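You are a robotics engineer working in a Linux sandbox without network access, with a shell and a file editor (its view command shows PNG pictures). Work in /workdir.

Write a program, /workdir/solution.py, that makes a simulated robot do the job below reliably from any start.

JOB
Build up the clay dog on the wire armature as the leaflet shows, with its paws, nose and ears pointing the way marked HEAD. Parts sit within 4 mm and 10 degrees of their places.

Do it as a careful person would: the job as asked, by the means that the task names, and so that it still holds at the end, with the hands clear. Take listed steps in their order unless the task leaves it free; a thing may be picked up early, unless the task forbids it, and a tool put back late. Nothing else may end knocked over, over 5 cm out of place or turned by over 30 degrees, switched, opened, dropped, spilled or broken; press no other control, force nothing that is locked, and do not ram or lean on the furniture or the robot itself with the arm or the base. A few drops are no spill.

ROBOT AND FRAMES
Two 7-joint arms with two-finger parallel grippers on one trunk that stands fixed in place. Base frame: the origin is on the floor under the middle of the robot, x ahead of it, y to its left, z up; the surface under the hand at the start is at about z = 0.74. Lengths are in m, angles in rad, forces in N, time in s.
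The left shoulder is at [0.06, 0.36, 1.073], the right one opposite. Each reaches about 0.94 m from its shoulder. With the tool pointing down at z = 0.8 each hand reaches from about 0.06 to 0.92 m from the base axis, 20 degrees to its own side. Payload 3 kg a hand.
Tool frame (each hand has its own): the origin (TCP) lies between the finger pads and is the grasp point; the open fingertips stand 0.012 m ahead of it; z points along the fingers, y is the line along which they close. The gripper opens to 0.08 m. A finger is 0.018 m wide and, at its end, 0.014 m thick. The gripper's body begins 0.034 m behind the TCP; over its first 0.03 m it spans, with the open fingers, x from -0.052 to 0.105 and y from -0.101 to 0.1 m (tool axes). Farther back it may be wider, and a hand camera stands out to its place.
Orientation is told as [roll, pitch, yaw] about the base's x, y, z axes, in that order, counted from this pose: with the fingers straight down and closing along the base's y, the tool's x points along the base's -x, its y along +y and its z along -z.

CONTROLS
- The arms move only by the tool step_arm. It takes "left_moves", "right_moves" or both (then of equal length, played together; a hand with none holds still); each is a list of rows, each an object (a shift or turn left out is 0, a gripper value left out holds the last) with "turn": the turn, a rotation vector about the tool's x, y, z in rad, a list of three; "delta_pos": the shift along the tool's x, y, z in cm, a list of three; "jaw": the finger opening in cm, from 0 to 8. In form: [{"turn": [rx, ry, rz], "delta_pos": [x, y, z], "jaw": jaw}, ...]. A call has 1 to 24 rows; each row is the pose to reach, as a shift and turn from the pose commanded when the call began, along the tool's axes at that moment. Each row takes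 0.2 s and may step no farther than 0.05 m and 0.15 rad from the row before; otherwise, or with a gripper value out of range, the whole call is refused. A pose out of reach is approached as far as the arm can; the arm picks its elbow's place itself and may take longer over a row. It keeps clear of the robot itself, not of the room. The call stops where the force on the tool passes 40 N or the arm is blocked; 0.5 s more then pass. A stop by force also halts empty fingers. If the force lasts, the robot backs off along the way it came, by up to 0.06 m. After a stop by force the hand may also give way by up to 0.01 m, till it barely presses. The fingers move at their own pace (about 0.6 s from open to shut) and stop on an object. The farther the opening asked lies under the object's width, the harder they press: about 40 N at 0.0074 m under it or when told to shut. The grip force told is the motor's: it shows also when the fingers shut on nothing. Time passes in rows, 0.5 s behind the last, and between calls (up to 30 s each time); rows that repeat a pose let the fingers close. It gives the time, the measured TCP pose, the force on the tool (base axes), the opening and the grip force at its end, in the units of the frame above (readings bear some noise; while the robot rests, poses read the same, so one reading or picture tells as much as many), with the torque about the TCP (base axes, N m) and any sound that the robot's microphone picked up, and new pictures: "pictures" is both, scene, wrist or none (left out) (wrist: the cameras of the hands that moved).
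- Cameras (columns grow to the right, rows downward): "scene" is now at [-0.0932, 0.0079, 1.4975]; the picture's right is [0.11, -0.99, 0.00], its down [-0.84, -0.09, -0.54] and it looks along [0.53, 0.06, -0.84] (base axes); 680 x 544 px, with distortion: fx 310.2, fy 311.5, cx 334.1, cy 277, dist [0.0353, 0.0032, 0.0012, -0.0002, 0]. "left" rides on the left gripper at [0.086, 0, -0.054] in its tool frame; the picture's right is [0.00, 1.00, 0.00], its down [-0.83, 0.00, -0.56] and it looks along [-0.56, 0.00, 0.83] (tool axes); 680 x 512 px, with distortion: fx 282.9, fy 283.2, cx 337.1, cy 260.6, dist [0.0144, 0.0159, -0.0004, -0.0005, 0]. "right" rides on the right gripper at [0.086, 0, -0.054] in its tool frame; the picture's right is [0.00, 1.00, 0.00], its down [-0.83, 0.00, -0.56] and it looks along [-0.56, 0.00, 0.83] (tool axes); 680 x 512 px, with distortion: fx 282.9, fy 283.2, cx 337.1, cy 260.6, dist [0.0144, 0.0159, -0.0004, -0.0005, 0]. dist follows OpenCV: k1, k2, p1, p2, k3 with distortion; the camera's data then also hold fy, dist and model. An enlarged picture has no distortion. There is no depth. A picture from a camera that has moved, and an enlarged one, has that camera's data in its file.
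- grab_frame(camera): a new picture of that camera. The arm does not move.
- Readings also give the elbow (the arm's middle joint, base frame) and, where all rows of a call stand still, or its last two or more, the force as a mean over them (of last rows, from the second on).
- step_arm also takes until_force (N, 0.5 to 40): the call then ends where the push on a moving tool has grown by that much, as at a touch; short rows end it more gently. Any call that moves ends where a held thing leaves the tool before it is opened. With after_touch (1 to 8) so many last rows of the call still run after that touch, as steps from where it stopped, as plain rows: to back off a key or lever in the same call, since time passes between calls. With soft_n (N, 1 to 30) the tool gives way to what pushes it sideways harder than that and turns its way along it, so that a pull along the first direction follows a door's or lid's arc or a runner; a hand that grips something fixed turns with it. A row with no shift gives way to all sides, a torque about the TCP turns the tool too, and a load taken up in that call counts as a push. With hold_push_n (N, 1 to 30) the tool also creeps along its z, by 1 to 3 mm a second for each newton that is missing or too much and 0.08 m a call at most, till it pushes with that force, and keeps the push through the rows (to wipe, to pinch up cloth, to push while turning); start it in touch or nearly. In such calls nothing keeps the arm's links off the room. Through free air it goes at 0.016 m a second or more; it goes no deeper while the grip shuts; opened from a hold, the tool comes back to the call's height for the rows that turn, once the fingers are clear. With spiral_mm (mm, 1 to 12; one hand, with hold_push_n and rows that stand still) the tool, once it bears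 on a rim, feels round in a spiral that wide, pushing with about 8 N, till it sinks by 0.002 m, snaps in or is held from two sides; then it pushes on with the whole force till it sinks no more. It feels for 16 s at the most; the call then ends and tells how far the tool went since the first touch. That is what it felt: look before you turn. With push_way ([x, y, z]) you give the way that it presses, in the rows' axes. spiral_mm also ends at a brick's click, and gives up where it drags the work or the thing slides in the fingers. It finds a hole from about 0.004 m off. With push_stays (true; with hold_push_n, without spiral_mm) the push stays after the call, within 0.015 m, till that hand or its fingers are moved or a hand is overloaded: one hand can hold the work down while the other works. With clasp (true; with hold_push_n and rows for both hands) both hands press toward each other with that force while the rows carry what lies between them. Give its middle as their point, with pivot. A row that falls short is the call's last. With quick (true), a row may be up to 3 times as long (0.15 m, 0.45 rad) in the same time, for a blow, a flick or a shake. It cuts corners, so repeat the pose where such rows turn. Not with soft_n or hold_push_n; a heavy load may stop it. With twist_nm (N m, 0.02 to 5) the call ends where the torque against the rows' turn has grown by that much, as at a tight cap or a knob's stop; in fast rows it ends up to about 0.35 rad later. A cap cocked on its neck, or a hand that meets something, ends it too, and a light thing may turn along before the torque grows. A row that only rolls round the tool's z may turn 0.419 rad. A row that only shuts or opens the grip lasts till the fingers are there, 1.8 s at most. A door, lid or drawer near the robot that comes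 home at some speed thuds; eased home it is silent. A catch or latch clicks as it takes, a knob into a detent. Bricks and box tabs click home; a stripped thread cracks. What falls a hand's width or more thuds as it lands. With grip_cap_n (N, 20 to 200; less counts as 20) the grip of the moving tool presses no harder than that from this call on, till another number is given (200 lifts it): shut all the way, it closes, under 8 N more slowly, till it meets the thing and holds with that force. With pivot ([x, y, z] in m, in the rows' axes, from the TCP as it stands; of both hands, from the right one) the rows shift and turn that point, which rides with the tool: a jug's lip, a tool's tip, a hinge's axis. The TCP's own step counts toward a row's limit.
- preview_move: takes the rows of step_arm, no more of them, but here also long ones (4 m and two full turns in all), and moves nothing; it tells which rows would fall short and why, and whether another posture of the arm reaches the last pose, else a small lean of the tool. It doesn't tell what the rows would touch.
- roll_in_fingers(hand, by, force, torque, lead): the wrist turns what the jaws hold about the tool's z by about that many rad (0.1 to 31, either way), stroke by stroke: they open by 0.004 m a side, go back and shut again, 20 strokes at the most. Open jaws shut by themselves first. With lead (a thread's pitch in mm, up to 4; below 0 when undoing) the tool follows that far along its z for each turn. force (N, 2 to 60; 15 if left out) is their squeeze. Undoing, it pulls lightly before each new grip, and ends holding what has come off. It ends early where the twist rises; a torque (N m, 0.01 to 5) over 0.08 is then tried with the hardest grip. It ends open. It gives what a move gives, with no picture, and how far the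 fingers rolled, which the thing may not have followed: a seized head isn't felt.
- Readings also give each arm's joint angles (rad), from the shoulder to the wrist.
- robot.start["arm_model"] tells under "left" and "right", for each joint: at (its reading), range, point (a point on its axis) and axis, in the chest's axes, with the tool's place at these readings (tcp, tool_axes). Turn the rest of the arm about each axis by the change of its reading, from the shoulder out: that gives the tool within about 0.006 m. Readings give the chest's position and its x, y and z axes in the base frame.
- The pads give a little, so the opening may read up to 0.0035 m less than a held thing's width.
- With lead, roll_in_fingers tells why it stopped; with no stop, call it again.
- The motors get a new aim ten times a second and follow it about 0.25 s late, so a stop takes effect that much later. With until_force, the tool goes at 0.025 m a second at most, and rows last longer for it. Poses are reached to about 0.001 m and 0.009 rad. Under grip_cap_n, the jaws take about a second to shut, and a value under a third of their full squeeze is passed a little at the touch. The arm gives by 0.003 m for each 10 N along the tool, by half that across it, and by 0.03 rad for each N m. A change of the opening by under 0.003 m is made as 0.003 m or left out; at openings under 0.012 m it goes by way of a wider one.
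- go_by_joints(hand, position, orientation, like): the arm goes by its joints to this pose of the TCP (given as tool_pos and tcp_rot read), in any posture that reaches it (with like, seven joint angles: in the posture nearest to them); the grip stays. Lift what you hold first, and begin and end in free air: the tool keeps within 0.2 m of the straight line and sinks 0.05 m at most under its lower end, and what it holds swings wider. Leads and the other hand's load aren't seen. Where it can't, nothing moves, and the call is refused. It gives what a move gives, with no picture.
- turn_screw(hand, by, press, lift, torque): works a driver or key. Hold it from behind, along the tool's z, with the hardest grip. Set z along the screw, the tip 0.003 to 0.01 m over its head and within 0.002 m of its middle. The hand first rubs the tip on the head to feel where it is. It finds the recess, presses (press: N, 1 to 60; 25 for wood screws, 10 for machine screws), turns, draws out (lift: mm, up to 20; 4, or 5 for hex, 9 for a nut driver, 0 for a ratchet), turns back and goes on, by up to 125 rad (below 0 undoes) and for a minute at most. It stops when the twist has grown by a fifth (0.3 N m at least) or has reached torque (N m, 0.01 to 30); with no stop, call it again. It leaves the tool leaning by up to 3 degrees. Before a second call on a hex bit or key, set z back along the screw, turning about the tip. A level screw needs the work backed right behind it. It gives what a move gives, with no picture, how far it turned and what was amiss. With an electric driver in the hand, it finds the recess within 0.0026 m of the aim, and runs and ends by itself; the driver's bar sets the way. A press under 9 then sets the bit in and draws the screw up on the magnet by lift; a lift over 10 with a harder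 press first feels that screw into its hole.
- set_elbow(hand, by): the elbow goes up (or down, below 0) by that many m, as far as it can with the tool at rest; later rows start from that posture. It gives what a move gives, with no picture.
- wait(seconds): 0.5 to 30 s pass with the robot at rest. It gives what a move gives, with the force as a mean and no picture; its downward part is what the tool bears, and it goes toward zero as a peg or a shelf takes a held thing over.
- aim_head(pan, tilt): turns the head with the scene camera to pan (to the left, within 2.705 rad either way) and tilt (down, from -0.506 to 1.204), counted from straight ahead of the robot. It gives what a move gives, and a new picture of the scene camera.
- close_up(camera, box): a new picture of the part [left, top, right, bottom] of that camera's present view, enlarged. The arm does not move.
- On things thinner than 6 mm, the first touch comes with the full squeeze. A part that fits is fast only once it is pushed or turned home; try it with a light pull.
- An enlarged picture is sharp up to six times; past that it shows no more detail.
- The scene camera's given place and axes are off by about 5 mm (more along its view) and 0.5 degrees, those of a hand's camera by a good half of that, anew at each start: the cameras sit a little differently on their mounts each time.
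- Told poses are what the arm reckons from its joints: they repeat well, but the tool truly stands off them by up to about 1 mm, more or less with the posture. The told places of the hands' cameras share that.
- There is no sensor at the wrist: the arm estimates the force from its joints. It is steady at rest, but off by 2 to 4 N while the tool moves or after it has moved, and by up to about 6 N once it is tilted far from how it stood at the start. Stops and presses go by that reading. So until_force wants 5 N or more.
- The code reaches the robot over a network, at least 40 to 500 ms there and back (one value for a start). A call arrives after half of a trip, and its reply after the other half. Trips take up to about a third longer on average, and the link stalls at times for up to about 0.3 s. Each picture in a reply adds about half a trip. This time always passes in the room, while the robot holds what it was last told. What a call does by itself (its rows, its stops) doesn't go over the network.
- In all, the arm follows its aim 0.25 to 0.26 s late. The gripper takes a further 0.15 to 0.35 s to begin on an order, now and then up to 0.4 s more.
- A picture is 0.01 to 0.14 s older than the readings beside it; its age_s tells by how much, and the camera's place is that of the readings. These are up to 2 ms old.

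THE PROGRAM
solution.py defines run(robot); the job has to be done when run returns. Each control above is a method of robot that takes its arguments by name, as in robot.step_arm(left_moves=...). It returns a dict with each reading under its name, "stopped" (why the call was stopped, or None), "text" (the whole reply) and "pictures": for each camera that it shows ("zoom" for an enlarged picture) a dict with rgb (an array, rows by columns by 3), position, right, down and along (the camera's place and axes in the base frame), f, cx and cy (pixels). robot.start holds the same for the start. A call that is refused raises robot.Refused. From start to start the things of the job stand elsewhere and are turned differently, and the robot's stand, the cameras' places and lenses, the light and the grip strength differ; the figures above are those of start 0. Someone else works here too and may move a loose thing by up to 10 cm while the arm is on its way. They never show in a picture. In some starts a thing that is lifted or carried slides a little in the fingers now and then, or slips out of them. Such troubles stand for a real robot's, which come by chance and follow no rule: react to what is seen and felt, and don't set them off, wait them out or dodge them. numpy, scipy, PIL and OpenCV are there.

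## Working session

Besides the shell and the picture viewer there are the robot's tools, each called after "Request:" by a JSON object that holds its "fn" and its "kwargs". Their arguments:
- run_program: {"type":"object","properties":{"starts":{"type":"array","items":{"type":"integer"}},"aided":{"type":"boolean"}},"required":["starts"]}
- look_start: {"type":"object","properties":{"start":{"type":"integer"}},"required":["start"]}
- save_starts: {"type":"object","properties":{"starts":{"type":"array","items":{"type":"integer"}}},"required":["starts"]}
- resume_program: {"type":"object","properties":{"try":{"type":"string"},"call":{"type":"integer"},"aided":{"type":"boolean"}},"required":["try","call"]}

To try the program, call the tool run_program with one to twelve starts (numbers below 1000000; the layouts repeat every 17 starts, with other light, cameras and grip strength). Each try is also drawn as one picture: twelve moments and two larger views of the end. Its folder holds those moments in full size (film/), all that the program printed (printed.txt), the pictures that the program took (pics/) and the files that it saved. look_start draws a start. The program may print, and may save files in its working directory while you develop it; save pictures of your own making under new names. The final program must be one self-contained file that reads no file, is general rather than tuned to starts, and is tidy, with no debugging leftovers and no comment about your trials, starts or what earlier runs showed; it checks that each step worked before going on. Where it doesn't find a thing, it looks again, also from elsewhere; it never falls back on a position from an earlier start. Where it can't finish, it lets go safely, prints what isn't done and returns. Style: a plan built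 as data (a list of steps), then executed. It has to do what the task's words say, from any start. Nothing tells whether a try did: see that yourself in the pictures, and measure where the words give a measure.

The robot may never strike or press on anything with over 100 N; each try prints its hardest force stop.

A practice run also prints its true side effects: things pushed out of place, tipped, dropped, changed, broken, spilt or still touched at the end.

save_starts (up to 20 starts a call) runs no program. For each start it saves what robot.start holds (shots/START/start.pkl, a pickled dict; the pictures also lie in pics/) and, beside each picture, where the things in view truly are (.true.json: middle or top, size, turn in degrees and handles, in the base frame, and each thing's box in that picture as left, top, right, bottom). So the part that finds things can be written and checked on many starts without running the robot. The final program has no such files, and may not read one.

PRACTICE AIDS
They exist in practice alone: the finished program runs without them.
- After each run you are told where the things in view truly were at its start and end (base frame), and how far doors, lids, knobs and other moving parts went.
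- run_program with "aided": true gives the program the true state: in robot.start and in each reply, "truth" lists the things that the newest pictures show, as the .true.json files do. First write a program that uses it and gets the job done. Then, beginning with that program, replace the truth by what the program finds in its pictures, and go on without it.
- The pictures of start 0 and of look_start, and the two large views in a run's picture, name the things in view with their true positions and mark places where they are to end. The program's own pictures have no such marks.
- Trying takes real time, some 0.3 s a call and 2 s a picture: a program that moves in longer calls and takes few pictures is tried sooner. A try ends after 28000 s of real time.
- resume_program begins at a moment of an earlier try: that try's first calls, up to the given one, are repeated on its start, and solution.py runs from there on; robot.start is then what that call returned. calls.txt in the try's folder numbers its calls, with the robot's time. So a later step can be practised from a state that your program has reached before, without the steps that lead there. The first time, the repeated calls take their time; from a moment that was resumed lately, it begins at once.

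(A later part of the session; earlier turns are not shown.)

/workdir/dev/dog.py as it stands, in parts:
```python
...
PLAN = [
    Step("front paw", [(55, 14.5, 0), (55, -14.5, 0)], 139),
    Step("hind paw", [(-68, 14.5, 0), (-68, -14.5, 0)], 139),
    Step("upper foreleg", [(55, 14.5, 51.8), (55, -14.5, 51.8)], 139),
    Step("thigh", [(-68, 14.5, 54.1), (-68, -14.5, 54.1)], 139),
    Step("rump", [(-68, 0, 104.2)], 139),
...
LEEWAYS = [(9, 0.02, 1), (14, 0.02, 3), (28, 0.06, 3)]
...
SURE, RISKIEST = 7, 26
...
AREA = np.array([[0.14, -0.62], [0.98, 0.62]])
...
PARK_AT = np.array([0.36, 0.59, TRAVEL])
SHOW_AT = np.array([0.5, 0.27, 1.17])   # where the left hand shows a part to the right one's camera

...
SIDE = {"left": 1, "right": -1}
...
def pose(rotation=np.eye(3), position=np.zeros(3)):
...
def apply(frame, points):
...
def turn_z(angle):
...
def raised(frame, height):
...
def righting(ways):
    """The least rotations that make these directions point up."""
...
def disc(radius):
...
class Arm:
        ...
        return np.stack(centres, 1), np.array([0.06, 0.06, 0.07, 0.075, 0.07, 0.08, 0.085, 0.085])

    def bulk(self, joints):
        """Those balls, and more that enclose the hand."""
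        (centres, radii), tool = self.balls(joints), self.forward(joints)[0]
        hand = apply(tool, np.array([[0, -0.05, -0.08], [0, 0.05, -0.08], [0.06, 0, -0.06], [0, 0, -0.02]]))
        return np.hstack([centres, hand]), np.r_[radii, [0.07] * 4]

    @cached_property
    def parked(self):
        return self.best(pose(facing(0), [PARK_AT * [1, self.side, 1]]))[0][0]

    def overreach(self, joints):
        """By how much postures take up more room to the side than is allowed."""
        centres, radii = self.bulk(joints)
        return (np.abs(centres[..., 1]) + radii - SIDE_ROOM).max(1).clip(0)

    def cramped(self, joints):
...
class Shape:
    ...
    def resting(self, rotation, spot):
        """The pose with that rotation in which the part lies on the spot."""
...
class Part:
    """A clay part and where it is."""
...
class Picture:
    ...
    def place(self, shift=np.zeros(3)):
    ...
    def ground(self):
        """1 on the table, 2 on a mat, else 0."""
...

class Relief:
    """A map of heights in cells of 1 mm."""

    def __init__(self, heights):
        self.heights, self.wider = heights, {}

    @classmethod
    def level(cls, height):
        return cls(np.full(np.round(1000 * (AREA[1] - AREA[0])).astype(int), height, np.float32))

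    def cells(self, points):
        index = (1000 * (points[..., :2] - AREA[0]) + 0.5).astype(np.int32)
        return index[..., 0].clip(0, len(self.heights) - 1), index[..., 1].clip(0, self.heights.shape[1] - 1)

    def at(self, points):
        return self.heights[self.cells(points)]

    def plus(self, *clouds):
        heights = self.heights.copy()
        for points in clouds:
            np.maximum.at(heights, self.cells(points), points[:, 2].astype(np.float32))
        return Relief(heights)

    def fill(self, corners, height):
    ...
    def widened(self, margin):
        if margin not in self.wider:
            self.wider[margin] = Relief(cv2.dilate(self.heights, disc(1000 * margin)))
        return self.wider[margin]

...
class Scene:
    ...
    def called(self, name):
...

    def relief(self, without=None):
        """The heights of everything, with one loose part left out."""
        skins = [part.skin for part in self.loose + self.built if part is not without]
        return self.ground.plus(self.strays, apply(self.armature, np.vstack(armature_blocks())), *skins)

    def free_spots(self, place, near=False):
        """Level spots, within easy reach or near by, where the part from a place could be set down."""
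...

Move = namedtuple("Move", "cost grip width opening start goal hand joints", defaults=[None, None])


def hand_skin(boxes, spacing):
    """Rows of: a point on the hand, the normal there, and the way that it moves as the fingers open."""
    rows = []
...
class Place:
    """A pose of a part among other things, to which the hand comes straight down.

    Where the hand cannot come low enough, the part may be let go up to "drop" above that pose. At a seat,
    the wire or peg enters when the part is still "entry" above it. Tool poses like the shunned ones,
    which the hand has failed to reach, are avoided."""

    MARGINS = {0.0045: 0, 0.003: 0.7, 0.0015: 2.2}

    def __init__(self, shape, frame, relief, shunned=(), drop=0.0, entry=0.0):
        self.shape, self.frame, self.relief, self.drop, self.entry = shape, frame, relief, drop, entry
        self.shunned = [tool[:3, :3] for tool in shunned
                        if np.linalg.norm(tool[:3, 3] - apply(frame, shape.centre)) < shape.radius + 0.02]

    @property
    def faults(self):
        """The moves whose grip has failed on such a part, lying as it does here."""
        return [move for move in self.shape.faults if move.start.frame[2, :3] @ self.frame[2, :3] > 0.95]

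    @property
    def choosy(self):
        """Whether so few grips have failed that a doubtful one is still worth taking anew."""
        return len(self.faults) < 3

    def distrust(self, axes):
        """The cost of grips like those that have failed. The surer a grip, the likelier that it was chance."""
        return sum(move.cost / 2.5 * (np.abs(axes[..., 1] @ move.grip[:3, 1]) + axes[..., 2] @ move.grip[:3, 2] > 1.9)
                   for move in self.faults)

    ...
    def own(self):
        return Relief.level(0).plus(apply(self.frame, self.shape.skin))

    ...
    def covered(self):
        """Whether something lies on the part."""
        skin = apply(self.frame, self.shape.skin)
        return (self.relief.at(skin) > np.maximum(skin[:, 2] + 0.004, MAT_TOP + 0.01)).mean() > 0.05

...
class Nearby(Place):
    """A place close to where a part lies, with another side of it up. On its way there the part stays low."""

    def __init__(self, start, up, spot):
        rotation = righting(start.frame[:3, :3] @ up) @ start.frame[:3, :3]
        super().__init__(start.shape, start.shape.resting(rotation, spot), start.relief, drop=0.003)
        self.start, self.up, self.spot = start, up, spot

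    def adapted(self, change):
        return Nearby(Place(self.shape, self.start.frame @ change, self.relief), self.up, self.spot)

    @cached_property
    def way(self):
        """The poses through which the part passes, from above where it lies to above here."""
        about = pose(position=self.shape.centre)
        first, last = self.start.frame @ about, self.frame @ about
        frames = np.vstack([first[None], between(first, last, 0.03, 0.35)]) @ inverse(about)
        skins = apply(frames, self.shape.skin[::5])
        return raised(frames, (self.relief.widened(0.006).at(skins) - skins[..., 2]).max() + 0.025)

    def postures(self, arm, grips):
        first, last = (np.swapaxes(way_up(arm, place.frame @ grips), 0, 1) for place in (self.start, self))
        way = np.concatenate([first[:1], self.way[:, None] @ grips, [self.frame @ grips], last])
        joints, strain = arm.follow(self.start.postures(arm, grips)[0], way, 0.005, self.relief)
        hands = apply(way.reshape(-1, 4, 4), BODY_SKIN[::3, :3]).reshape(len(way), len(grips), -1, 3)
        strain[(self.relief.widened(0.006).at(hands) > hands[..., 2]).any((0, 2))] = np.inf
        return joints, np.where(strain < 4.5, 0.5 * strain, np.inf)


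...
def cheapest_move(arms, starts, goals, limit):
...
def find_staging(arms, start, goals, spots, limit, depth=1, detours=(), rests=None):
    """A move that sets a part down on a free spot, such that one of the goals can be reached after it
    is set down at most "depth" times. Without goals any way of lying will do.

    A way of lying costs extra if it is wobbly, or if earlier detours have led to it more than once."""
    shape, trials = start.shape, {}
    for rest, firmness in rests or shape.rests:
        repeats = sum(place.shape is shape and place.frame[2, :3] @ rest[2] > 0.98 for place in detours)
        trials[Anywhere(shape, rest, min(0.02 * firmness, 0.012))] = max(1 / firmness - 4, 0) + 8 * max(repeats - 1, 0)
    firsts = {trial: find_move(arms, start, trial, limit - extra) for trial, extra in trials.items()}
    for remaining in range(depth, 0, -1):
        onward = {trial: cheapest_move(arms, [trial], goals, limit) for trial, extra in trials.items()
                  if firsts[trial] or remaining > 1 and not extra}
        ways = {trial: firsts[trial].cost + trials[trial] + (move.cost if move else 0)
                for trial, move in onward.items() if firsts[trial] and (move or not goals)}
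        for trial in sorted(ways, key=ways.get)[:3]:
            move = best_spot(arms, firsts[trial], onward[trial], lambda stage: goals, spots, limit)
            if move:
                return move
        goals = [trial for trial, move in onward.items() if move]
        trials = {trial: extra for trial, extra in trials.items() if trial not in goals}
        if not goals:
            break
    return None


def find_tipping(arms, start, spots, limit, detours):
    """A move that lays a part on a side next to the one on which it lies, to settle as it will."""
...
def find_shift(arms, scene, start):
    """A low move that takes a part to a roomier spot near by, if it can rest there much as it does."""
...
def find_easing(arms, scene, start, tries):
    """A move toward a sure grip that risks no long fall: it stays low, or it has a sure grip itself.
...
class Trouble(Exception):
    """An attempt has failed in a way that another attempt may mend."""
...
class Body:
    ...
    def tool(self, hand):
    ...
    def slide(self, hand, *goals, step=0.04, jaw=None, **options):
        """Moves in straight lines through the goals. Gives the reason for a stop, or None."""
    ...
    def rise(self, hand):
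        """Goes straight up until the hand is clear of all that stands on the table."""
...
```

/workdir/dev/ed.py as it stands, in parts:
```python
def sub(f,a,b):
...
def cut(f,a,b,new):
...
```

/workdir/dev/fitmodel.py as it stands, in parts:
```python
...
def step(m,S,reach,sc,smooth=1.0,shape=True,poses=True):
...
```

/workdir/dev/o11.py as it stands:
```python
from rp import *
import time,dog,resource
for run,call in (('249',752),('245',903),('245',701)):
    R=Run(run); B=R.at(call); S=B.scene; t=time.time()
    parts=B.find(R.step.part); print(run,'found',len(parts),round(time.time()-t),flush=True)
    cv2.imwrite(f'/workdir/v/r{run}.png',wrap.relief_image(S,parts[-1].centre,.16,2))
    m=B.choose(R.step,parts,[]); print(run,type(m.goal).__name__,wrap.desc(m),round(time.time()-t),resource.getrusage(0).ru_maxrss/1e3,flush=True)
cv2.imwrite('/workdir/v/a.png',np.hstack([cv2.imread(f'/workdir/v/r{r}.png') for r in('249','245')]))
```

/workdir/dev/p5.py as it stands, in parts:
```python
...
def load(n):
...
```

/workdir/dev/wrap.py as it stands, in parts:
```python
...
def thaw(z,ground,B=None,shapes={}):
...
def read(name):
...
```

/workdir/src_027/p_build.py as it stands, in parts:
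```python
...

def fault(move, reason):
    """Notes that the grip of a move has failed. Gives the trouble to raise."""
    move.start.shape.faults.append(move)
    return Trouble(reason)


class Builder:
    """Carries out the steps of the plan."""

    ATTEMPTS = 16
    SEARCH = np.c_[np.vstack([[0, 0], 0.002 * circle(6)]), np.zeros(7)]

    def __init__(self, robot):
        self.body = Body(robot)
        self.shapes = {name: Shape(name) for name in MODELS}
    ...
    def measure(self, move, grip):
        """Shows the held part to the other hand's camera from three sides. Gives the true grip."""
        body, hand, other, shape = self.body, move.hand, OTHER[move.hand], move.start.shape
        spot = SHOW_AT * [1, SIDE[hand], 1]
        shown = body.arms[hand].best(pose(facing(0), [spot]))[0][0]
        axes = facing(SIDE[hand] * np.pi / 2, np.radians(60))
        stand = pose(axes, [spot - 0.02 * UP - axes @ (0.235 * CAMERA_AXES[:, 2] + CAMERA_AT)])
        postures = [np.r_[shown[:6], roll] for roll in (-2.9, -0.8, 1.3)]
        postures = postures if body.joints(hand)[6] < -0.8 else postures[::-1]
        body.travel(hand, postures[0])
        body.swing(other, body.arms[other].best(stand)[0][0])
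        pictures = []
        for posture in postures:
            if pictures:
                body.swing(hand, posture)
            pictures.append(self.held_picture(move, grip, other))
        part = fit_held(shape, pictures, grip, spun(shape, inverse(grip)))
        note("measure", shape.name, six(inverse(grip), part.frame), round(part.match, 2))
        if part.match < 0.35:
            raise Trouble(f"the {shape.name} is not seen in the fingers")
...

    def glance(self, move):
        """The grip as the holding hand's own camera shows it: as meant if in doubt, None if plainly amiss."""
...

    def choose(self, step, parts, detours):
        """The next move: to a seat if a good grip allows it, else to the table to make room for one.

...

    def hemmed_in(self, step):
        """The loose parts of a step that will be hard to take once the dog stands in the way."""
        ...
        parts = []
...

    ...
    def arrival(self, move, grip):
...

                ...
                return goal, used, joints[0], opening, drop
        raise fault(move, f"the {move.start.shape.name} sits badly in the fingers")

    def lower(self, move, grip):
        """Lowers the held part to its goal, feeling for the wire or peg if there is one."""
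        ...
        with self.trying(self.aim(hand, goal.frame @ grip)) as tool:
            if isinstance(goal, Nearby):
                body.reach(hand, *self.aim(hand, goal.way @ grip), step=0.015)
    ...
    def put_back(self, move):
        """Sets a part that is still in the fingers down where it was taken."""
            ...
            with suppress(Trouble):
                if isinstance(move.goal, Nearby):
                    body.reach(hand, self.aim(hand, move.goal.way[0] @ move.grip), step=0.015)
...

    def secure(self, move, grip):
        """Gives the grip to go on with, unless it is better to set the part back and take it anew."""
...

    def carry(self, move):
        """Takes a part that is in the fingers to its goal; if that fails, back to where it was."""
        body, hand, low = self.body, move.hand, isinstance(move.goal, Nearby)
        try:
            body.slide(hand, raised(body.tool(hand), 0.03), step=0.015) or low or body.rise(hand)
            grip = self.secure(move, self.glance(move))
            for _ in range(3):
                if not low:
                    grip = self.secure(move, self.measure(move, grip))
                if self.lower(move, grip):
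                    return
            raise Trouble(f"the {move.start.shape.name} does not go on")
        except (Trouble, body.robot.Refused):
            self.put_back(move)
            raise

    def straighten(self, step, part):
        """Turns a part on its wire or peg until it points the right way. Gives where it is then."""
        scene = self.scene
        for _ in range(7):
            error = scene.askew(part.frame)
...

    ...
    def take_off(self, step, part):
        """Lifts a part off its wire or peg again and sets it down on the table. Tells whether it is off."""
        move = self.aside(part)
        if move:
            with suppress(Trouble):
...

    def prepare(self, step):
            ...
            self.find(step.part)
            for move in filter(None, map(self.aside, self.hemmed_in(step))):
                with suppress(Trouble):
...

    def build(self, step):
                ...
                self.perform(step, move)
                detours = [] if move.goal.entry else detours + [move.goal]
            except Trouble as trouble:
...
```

View /workdir/v/a.png

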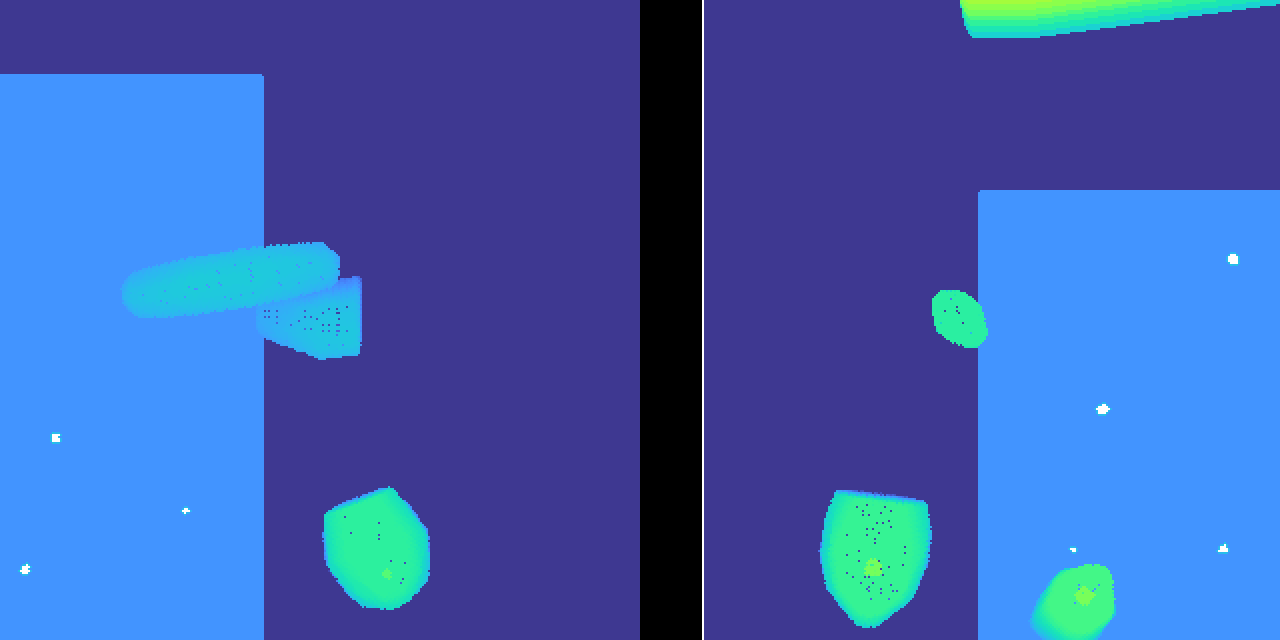

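```bash
cd /workdir/dev; export OMP_NUM_THREADS=1 OPENBLAS_NUM_THREADS=1; cat > e29.py <<'E'
from ed import *
# small reliefs
cut('f_scene','class Relief:','    def at(self','''class Relief:
    """A map of heights in cells of 1 mm, beginning at a corner."""

    def __init__(self, heights, corner=AREA[0]):
        self.heights, self.corner, self.wider = heights, corner, {}

    @classmethod
    def level(cls, height, area=AREA):
        return cls(np.full(np.round(1000 * (area[1] - area[0])).astype(int), height, np.float32), area[0])

    def cells(self, points):
        index = (1000 * (points[..., :2] - self.corner) + 0.5).astype(np.int32)
        return index[..., 0].clip(0, len(self.heights) - 1), index[..., 1].clip(0, self.heights.shape[1] - 1)

''')
sub('f_scene','        return Relief(heights)\n','        return Relief(heights, self.corner)\n')
sub('f_scene','Relief(cv2.dilate(self.heights, disc(1000 * margin)))','Relief(cv2.dilate(self.heights, disc(1000 * margin)), self.corner)')
sub('k_plan','''        return Relief.level(0).plus(apply(self.frame, self.shape.skin))''',
'''        skin = apply(self.frame, self.shape.skin)
        return Relief.level(0, [skin[:, :2].min(0).round(3) - 0.01, skin[:, :2].max(0) + 0.01]).plus(skin)''')
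# light records
sub('k_plan','''defaults=[None, None])
''','''defaults=[None, None])
# Records of a grip that has failed and of a detour by way of the table; "up" is the side of the part that was up.
Fault = namedtuple("Fault", "up axes cost")
Detour = namedtuple("Detour", "up shape low")
''')
cut('k_plan','''        """The moves whose grip has failed''','''    @property
    def choosy''','''        """The grips that have failed on such a part, lying as it does here."""
        return [fault for fault in self.shape.faults if fault.up @ self.frame[2, :3] > 0.95]

''')
cut('k_plan','''        return sum(move.cost / 2.5''','''    @cached_property
    def own''','''        return sum(cost / 2.5 * (np.abs(axes[..., 1] @ other[:, 1]) + axes[..., 2] @ other[:, 2] > 1.9)
                   for _, other, cost in self.faults)

''')
sub('k_plan','sum(place.shape is shape and place.frame[2, :3] @ rest[2] > 0.98 for place in detours)','sum(detour.shape is shape and detour.up @ rest[2] > 0.98 for detour in detours)')
cut('p_build','def fault(move','class Builder','''def failure(move, reason):
    """Notes that the grip of a move has failed. Gives the trouble to raise."""
    move.start.shape.faults.append(Fault(move.start.frame[2, :3], move.grip[:3, :3], move.cost))
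    return Trouble(reason)


''')
s=open('/workdir/src/p_build.py').read().replace('raise fault(','raise failure('); open('/workdir/src/p_build.py','w').write(s)
sub('p_build','''                detours = [] if move.goal.entry else detours + [move.goal]''',
'''                detour = Detour(move.goal.frame[2, :3], move.goal.shape, move.goal.low)
                detours = [] if move.goal.entry else detours + [detour]''')
sub('k_plan','''    MARGINS = {0.0045: 0, 0.003: 0.7, 0.0015: 2.2}
''','''    MARGINS = {0.0045: 0, 0.003: 0.7, 0.0015: 2.2}
    low = False
''')
sub('k_plan','''the part stays low."""

''','''the part stays low."""

    low = True

''')
s=open('/workdir/src/p_build.py').read().replace('isinstance(move.goal, Nearby)','move.goal.low').replace('isinstance(goal, Nearby)','goal.low'); open('/workdir/src/p_build.py','w').write(s)
# choosing: clear the neighbours before a doubtful grip is carried high
cut('p_build','    def choose(self','    def hemmed_in','''    def moves(self, step, parts, detours):
        """Yields the next move as each way of finding one gives it, or None, from the safest to the riskiest.

        Of a pair, one that does not stand upright goes first, while both seats are still free. The more
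        detours by way of the table have been made, the more leeway is given."""
        scene, arms, shape = self.scene, self.body.arms, self.shapes[step.part]
        starts = [Place(shape, part.frame, scene.relief(part), self.shunned) for part in parts]
        starts = [start for start in starts if not start.covered()]
        lying = [start for start in starts if start.frame[2, 2] < 0.7]
        relief, entry = scene.relief(), step.peg_top / 1000 - step.seats[0][2] / 1000

        def seats(drop, angles=(0,)):
            return [Place(shape, seat @ pose(turn_z(angle)), relief, self.shunned, min(drop, entry / 3), entry)
                    for angle in np.radians(angles) for seat in self.seats(step)]
        leeways = LEEWAYS[min(sum(not detour.low and detour.shape is shape for detour in detours) // 3, 2):]
        for group in filter(None, [lying, starts]):
            yield cheapest_move(arms, group, seats(LEEWAYS[0][1]), SURE)
            for start in group if len(detours) < 9 else ():
                yield find_easing(arms, scene, start, len(detours))
            for limit, drop, depth in leeways:
                if limit > RISKIEST:
                    yield from map(self.aside, scene.neighbours(group, 0.04))
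                goals = seats(drop)
                yield cheapest_move(arms, group, goals, limit + 2 * bool(detours))
                for start in group:
                    yield find_staging(arms, start, goals, scene.free_spots(start), limit, depth, detours)
                for goal in seats(drop, [40, -40, 80, -80, 120, -120, 160, -160] * step.spins):
                    yield cheapest_move(arms, group, [goal], limit)
        for start in lying:
            yield find_tipping(arms, start, scene.free_spots(start), LEEWAYS[-1][0], detours)
        for other in scene.neighbours(parts, 0.07):
            yield self.aside(other, 16)

    def choose(self, step, parts, detours):
        for move in filter(None, self.moves(step, parts, detours)):
            return move
        raise Trouble(f"no grip was found on the {step.part}")

    def aside(self, part, limit=None):
        """A move that takes a loose part to a free spot: with a sure grip, or low, or else within a cost limit."""
        start = Place(part.shape, part.frame, self.scene.relief(part), self.shunned)
        if start.covered():
            return None
        staging = partial(find_staging, self.body.arms, start, [], self.scene.free_spots(start))
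        return staging(SURE) or find_shift(self.body.arms, self.scene, start) or limit and staging(limit)

''')
sub('p_build','''        move = self.aside(part)
''','''        move = self.aside(part, 16)
''')
sub('p_build','''            for move in filter(None, map(self.aside, self.hemmed_in(step))):''','''            for move in filter(None, (self.aside(part, 16) for part in self.hemmed_in(step))):''')
sub('f_scene','''    def relief(self, without''','''    def neighbours(self, things, reach):
        """The loose parts within reach of some parts or places, the nearest first."""
        tree = cKDTree(np.vstack([apply(thing.frame, thing.shape.skin) for thing in things]))
        gaps = {part: tree.query(part.skin[::10])[0].min() for part in self.loose
                if all(part.frame is not thing.frame for thing in things)}
        return sorted((part for part in gaps if gaps[part] < reach), key=gaps.get)

    def relief(self, without''')
# carrying
cut('p_build','    def carry(self','    def straighten','''    def carry(self, move):
        """Takes a part that is in the fingers to its goal; if that fails, back to where it was."""
        body, hand = self.body, move.hand
        try:
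            body.slide(hand, raised(body.tool(hand), 0.03), step=0.015)
            grip = self.secure(move, self.glance(move))
            if not move.goal.low:
                body.rise(hand)
                grip = self.secure(move, self.glance(move))
            for _ in range(3):
                if move.goal.entry:
                    grip = self.secure(move, self.measure(move, grip))
                if self.lower(move, grip):
                    return
            raise Trouble(f"the {move.start.shape.name} does not go on")
        except (Trouble, body.robot.Refused):
            self.put_back(move)
            raise

''')
sub('p_build','''        spot = SHOW_AT * [1, SIDE[hand], 1]
''','''        x, y = self.scene.armature[:2, 3]
        spot = np.array([np.clip(x + 0.03, 0.5, 0.64), 0.5 * y + SIDE[hand] * 0.29, SHOW_HEIGHT])
''')
sub('a_head','''SHOW_AT = np.array([0.5, 0.27, 1.17])   # where the left hand shows a part to the right one's camera''',
'''SHOW_HEIGHT = 1.17                      # where one hand shows a part to the other's camera''')
E
python3 e29.py && python3 final.py && python3 lint.py; timeout 550 python3 o11.py
```

```text
2139 lines; longest 127
2125 lines
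unused def run
adapted {'change'}
postures {'arm'}
[]
249 found 1 3
249 Place 5.3 r w27 | (0.655 -0.319) up  3 tilt-15 roll +3 az  99 c0.0 drop0 | (0.495 0.105) up  0 tilt-15 roll -0 az  99 c0.0 drop0 18 234.964
245 found 1 1
245 Place 4.3 l w50 | (0.389 0.533) up  0 tilt+15 roll +0 az   1 c0.0 drop0 | (0.611 0.020) up  0 tilt+15 roll +0 az   1 c0.0 drop0 27 295.964
245 found 2 1
245 Place 4.3 l w50 | (0.389 0.533) up  1 tilt+15 roll +1 az   1 c0.0 drop0 | (0.611 0.020) up  0 tilt+15 roll +0 az   1 c0.0 drop0 20 347.996
```

```bash
cd /workdir/dev; cat m3.py; tail -30 m3_0.txt | cut -c1-200
```

```text
from shadow import *
import time
seen=set(); k=0
for d in sorted(glob.glob('/workdir/runs/*/states.pkl'))[::-1]:
    run=os.path.dirname(d); n=int(run.split('start')[-1])
    if n%17 in seen or not os.path.exists(run+'/ground.npz'): continue
    L=wrap.read(d)
    if len(L)<14: continue
    seen.add(n%17); k+=1
    if k%2!=int(sys.argv[1]): continue
    g=np.load(run+'/ground.npz')['g']; done=set()
    for c,name,z in L[1:]:
        if name in done: continue
        done.add(name); B=wrap.thaw(z,g); st=[p for p in PLAN if p.part==name][0]; parts=B.scene.called(name)
        if all(p.frame[2,2]>.7 for p in parts): continue
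        det=[]
        for i in range(5):
            t=time.process_time()
            try: m=B.choose(st,B.scene.called(name),det)
            except Trouble as e: print(n,name,e); break
            print(n,n%17,name,type(m.goal).__name__,'seat' if m.goal.entry else '',wrap.desc(m),'%.0fs'%(time.process_time()-t),flush=True)
            if m.goal.entry: break
            det.append(m.goal); F=m.goal.frame
            if isinstance(m.goal,Nearby) and F[2,2]>.7:
                c0=apply(F,m.goal.shape.centre); F=m.goal.shape.resting(righting(F[:3,2])@F[:3,:3],np.r_[c0[:2],apply(F,m.goal.shape.skin)[:,2].min()])
            B.scene.loose=[p for p in B.scene.loose if p.frame is not m.start.frame]+[Part(m.goal.shape,F)]
182 12 neck Place  3.5 l w35 | (0.412 0.347) up 94 tilt+13 roll -9 az   0 c0.0 drop0 | (0.444 -0.091) up 94 tilt+13 roll -9 az -90 c0.0 drop0 13s
182 12 neck Nearby  4.8 l w35 | (0.444 -0.091) up 94 tilt-17 roll -9 az -90 c0.0 drop0 | (0.447 0.045) up 27 tilt+48 roll+10 az -90 c0.0 drop0 2s
182 12 neck Place seat 1.1 r w33 | (0.449 0.055) up  0 tilt -0 roll -0 az 174 c0.0 drop0 | (0.602 0.063) up  0 tilt +0 roll +0 az  90 c0.0 drop0 1s
178 8 head Nearby  14.0 l w40 | (0.489 0.448) up 94 tilt +4 roll-16 az -85 c0.0 drop0 | (0.444 0.368) up 34 tilt+56 roll+16 az -86 c0.2 drop1 3s
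178 8 head Place seat 1.3 l w36 | (0.447 0.374) up  0 tilt+15 roll -0 az -39 c0.0 drop0 | (0.500 0.122) up  0 tilt+15 roll +0 az -87 c0.0 drop0 2s
172 2 upper foreleg Nearby  15.4 l w30 | (0.316 0.364) up 86 tilt+34 roll +1 az  15 c0.0 drop0 | (0.407 0.428) up 86 tilt+34 roll +1 az  15 c0.0 drop0 7s
172 2 upper foreleg Place  4.8 l w51 | (0.407 0.428) up 86 tilt+16 roll -0 az  61 c0.0 drop0 | (0.374 0.072) up 86 tilt+16 roll -0 az  16 c0.0 drop0 34s
172 2 upper foreleg Nearby  15.4 r w24 | (0.374 0.072) up 86 tilt+52 roll-13 az 104 c0.0 drop0 | (0.351 0.214) up  3 tilt-27 roll+14 az 105 c0.0 drop0 2s
172 2 upper foreleg Place seat 3.5 r w31 | (0.315 0.009) up  0 tilt+15 roll +0 az  69 c0.0 drop0 | (0.515 0.105) up  0 tilt+15 roll +0 az   8 c1.2 drop5 5s
170 0 ribcage Place  6.9 r w61 | (0.393 -0.143) up 66 tilt +2 roll +5 az 176 c0.0 drop0 | (0.323 0.018) up 66 tilt +2 roll +5 az 131 c0.0 drop0 32s
170 0 ribcage Nearby  7.9 l w69 | (0.323 0.018) up 66 tilt-20 roll -6 az-143 c0.7 drop0 | (0.342 0.031) up  8 tilt+37 roll -1 az-140 c0.7 drop0 2s
170 0 ribcage Place seat 1.6 r w48 | (0.346 0.034) up  0 tilt -0 roll -0 az 138 c0.0 drop0 | (0.501 0.002) up  0 tilt +0 roll +0 az  90 c0.0 drop0 1s
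170 0 neck Place seat 5.8 l w35 | (0.590 0.395) up 95 tilt+48 roll -9 az  85 c0.0 drop0 | (0.501 0.063) up  0 tilt-45 roll+15 az-180 c0.0 drop0 1s
170 0 ear Place  4.7 l w15 | (0.394 0.350) up100 tilt+20 roll -2 az  -4 c0.0 drop0 | (0.358 0.161) up 97 tilt+23 roll -7 az  41 c0.9 drop3 14s
170 0 ear Place  2.4 r w15 | (0.358 0.161) up 97 tilt +8 roll +0 az  42 c0.0 drop0 | (0.360 0.154) up 97 tilt +8 roll +0 az  -3 c0.0 drop0 14s
170 0 ear Nearby  9.6 r w15 | (0.360 0.154) up 97 tilt+52 roll -0 az 177 c0.0 drop0 | (0.354 0.279) up 21 tilt-24 roll -0 az 177 c0.5 drop2 1s
170 0 ear Place seat 1.5 r w15 | (0.350 0.279) up  0 tilt +0 roll +0 az -10 c0.0 drop0 | (0.491 0.070) up  0 tilt +0 roll +0 az 143 c0.0 drop0 4s
160 7 hind paw Place  5.8 r w25 | (0.577 -0.227) up 91 tilt +1 roll +1 az   5 c0.0 drop0 | (0.452 -0.399) up 91 tilt +1 roll +1 az -85 c0.0 drop0 51s
160 7 hind paw Nearby  21.5 r w26 | (0.452 -0.399) up 91 tilt-32 roll +6 az 110 c0.0 drop0 | (0.574 -0.429) up  2 tilt+58 roll+15 az  89 c0.0 drop0 30s
160 7 hind paw Place seat 5.1 r w25 | (0.574 -0.430) up  0 tilt+45 roll -0 az  88 c0.0 drop0 | (0.464 0.032) up  0 tilt+45 roll +0 az   0 c0.0 drop0 6s
160 7 upper foreleg Place seat 22.2 l w30 | (0.313 0.490) up 84 tilt+25 roll -5 az 109 c0.7 drop0 | (0.464 0.155) up  0 tilt-60 roll-15 az-150 c0.0 drop0 15s
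```

```bash
cd /workdir/dev; export OMP_NUM_THREADS=1 OPENBLAS_NUM_THREADS=1; cat > m3.py <<'E'
from shadow import *
import time
pat=sys.argv[2] if len(sys.argv)>2 else '027'
for k,d in enumerate(sorted(glob.glob(f'/workdir/runs/{pat}*/states.pkl'))):
    run=os.path.dirname(d); n=int(run.split('start')[-1])
    if k%2!=int(sys.argv[1]): continue
    L=wrap.read(d); g=np.load(run+'/ground.npz')['g']; done=set()
    for c,name,z in L[1:]:
        if name in done: continue
        done.add(name); B=wrap.thaw(z,g); st=[p for p in PLAN if p.part==name][0]; parts=B.scene.called(name)
        if all(p.frame[2,2]>.7 for p in parts): continue
        det=[]; out=[]; t=time.process_time()
        for i in range(10):
            try: m=B.choose(st,B.scene.called(name),det)
            except Trouble as e: out.append('NONE'); break
            F=m.goal.frame; up=lambda F:np.degrees(np.arccos(F[2,2].clip(-1,1)))
            out.append('%s%s%.0f w%.0f %.0f>%.0f'%('' if m.goal.shape.name==name else '('+m.goal.shape.name+')','SEAT' if m.goal.entry else 'low' if m.goal.low else 'HIGH',m.cost,m.width*1e3,up(m.start.frame),up(F)))
            B.scene.loose=[p for p in B.scene.loose if p.frame is not m.start.frame]
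            if m.goal.entry:
                det=[]; B.scene.built.append(Part(m.goal.shape,F))
                if not B.seats(st): break
                continue
            det.append(Detour(F[2,:3],m.goal.shape,m.goal.low))
            if m.goal.low and F[2,2]>.7:
                c0=apply(F,m.goal.shape.centre); F=m.goal.shape.resting(righting(F[:3,2])@F[:3,:3],np.r_[c0[:2],apply(F,m.goal.shape.skin)[:,2].min()])
            B.scene.loose.append(Part(m.goal.shape,F))
        print(n,n%17,name,' | '.join(out),'%.0fs'%(time.process_time()-t),flush=True)
E
(timeout 570 python3 m3.py 0 > m3_0.txt 2>&1 &) ; timeout 570 python3 m3.py 1 > m3_1.txt 2>&1; sleep 3; cat m3_0.txt m3_1.txt | cut -c1-220
```

```text
238 0 ribcage HIGH7 w61 66>66 | low8 w68 66>8 | SEAT1 w48 0>0 22s
238 0 neck SEAT6 w35 95>0 1s
238 0 ear SEAT12 w15 100>0 | low8 w15 2>2 | SEAT2 w15 0>0 10s
240 2 upper foreleg low15 w30 86>86 | HIGH5 w51 86>86 | low15 w26 86>3 | SEAT4 w31 0>0 | SEAT4 w31 0>0 45s
243 5 hind paw HIGH6 w57 90>90 | low10 w25 90>2 | SEAT5 w25 0>0 | SEAT8 w25 0>0 69s
243 5 thigh low14 w27 180>180 | HIGH5 w39 82>82 | HIGH2 w24 180>180 | low10 w39 82>0 | low9 w24 180>90 | low7 w24 90>0 | SEAT3 w24 0>0 | SEAT5 w41 0>0 58s
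239 1 upper foreleg low8 w30 86>86 | low12 w30 86>3 | SEAT4 w31 0>0 | SEAT4 w31 0>0 15s
241 3 ear SEAT11 w15 100>0 | SEAT1 w15 1>0 5s
245 7 hind paw HIGH4 w25 90>90 | HIGH4 w25 90>90 | low13 w25 90>2 | SEAT5 w25 0>0 | HIGH3 w15 0>0 | SEAT6 w25 0>0 115s
245 7 upper foreleg low20 w29 84>84 | HIGH5 w51 84>84 | low16 w23 84>3 | SEAT3 w31 0>0 | SEAT4 w31 0>0 40s
247 9 upper foreleg HIGH6 w22 83>83 | low12 w31 83>3 | SEAT3 w31 0>0 | SEAT4 w31 0>0 25s
247 9 thigh low12 w38 86>0 | SEAT3 w24 0>0 | SEAT6 w39 0>0 11s
253 15 upper foreleg HIGH7 w30 85>85 | low10 w30 85>3 | SEAT3 w31 0>0 | SEAT4 w31 0>0 32s
```

```bash
cd /workdir/dev; pgrep -af m3.py; tail -8 m3_0.txt | cut -c1-220
```

```text
238 0 ribcage HIGH7 w61 66>66 | low8 w68 66>8 | SEAT1 w48 0>0 22s
238 0 neck SEAT6 w35 95>0 1s
238 0 ear SEAT12 w15 100>0 | low8 w15 2>2 | SEAT2 w15 0>0 10s
240 2 upper foreleg low15 w30 86>86 | HIGH5 w51 86>86 | low15 w26 86>3 | SEAT4 w31 0>0 | SEAT4 w31 0>0 45s
243 5 hind paw HIGH6 w57 90>90 | low10 w25 90>2 | SEAT5 w25 0>0 | SEAT8 w25 0>0 69s
243 5 thigh low14 w27 180>180 | HIGH5 w39 82>82 | HIGH2 w24 180>180 | low10 w39 82>0 | low9 w24 180>90 | low7 w24 90>0 | SEAT3 w24 0>0 | SEAT5 w41 0>0 58s
246 8 head HIGH4 w38 94>94 | low12 w40 94>34 | SEAT2 w36 0>0 45s
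249 11 thigh low16 w40 86>86 | low22 w39 86>0 | SEAT3 w24 0>0 | SEAT5 w41 0>0 9s
```

```bash
cd /workdir; ls; cat solution.py; ls dev | head -100; wc -l src/*.py; free -g
```

```text
dev
dev.txt
pics
runs
shots
solution.py
src
src_015
src_018
src_021
src_022base
src_023
src_026
src_027
start0
v
import sys; sys.path.insert(0,'/workdir/dev')
import wrap
def run(robot): wrap.main(robot)
__pycache__
b1.py
b2.py
b3.py
ba.py
ba2.py
build.py
c1.py
cl.py
clean.py
clean_021.py
clean_023.py
d1.py
d2.py
d3.py
d4.py
d5.py
d6.py
d7.py
d8.py
d9.py
dog.py
e1.py
e2.py
e27.py
e28.py
e29.py
e3.py
ed.py
final.py
fit2.py
fit3.py
fitmodel.py
g1.py
g2.py
g3.py
g4.py
grips.py
grips0.pkl
grips1.pkl
h1.py
h2.py
h3.py
h4.py
h5.py
holds.pkl
i1.py
i2.py
i3.py
j1.py
j1_0.txt
j1_1.txt
j2.py
j3.py
j4.py
j4_0.txt
j4_0_old.txt
j4_1.txt
j4_1_old.txt
k1.py
k10.py
k11.py
k12.py
k2.py
k3.py
k4.py
k5.py
k6.py
k7.py
k8.py
k9.py
l1.py
l2.py
l3.py
l4.py
l5.py
l6.py
l7.py
lib.py
lint.py
m1.py
m2.py
m3.py
m3_0.txt
m3_1.txt
m4.py
m5.py
m6.py
m7.py
m8.py
m9.py
mod
mon.sh
n1.py
n2.py
n3.py
n4.py
n5.py
n5_0.txt
n6.py
   294 src/a_head.py
   121 src/c_shape.py
    99 src/d_picture.py
   107 src/e_armature.py
   163 src/e_fit.py
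   226 src/f_scene.py
   357 src/k_plan.py
   175 src/m_robot.py
   446 src/p_build.py
     4 src/z_dev.py
  1992 total
               total        used        free      shared  buff/cache   available
Mem:               3           0           3           0           0           3
Swap:              0           0           0
```

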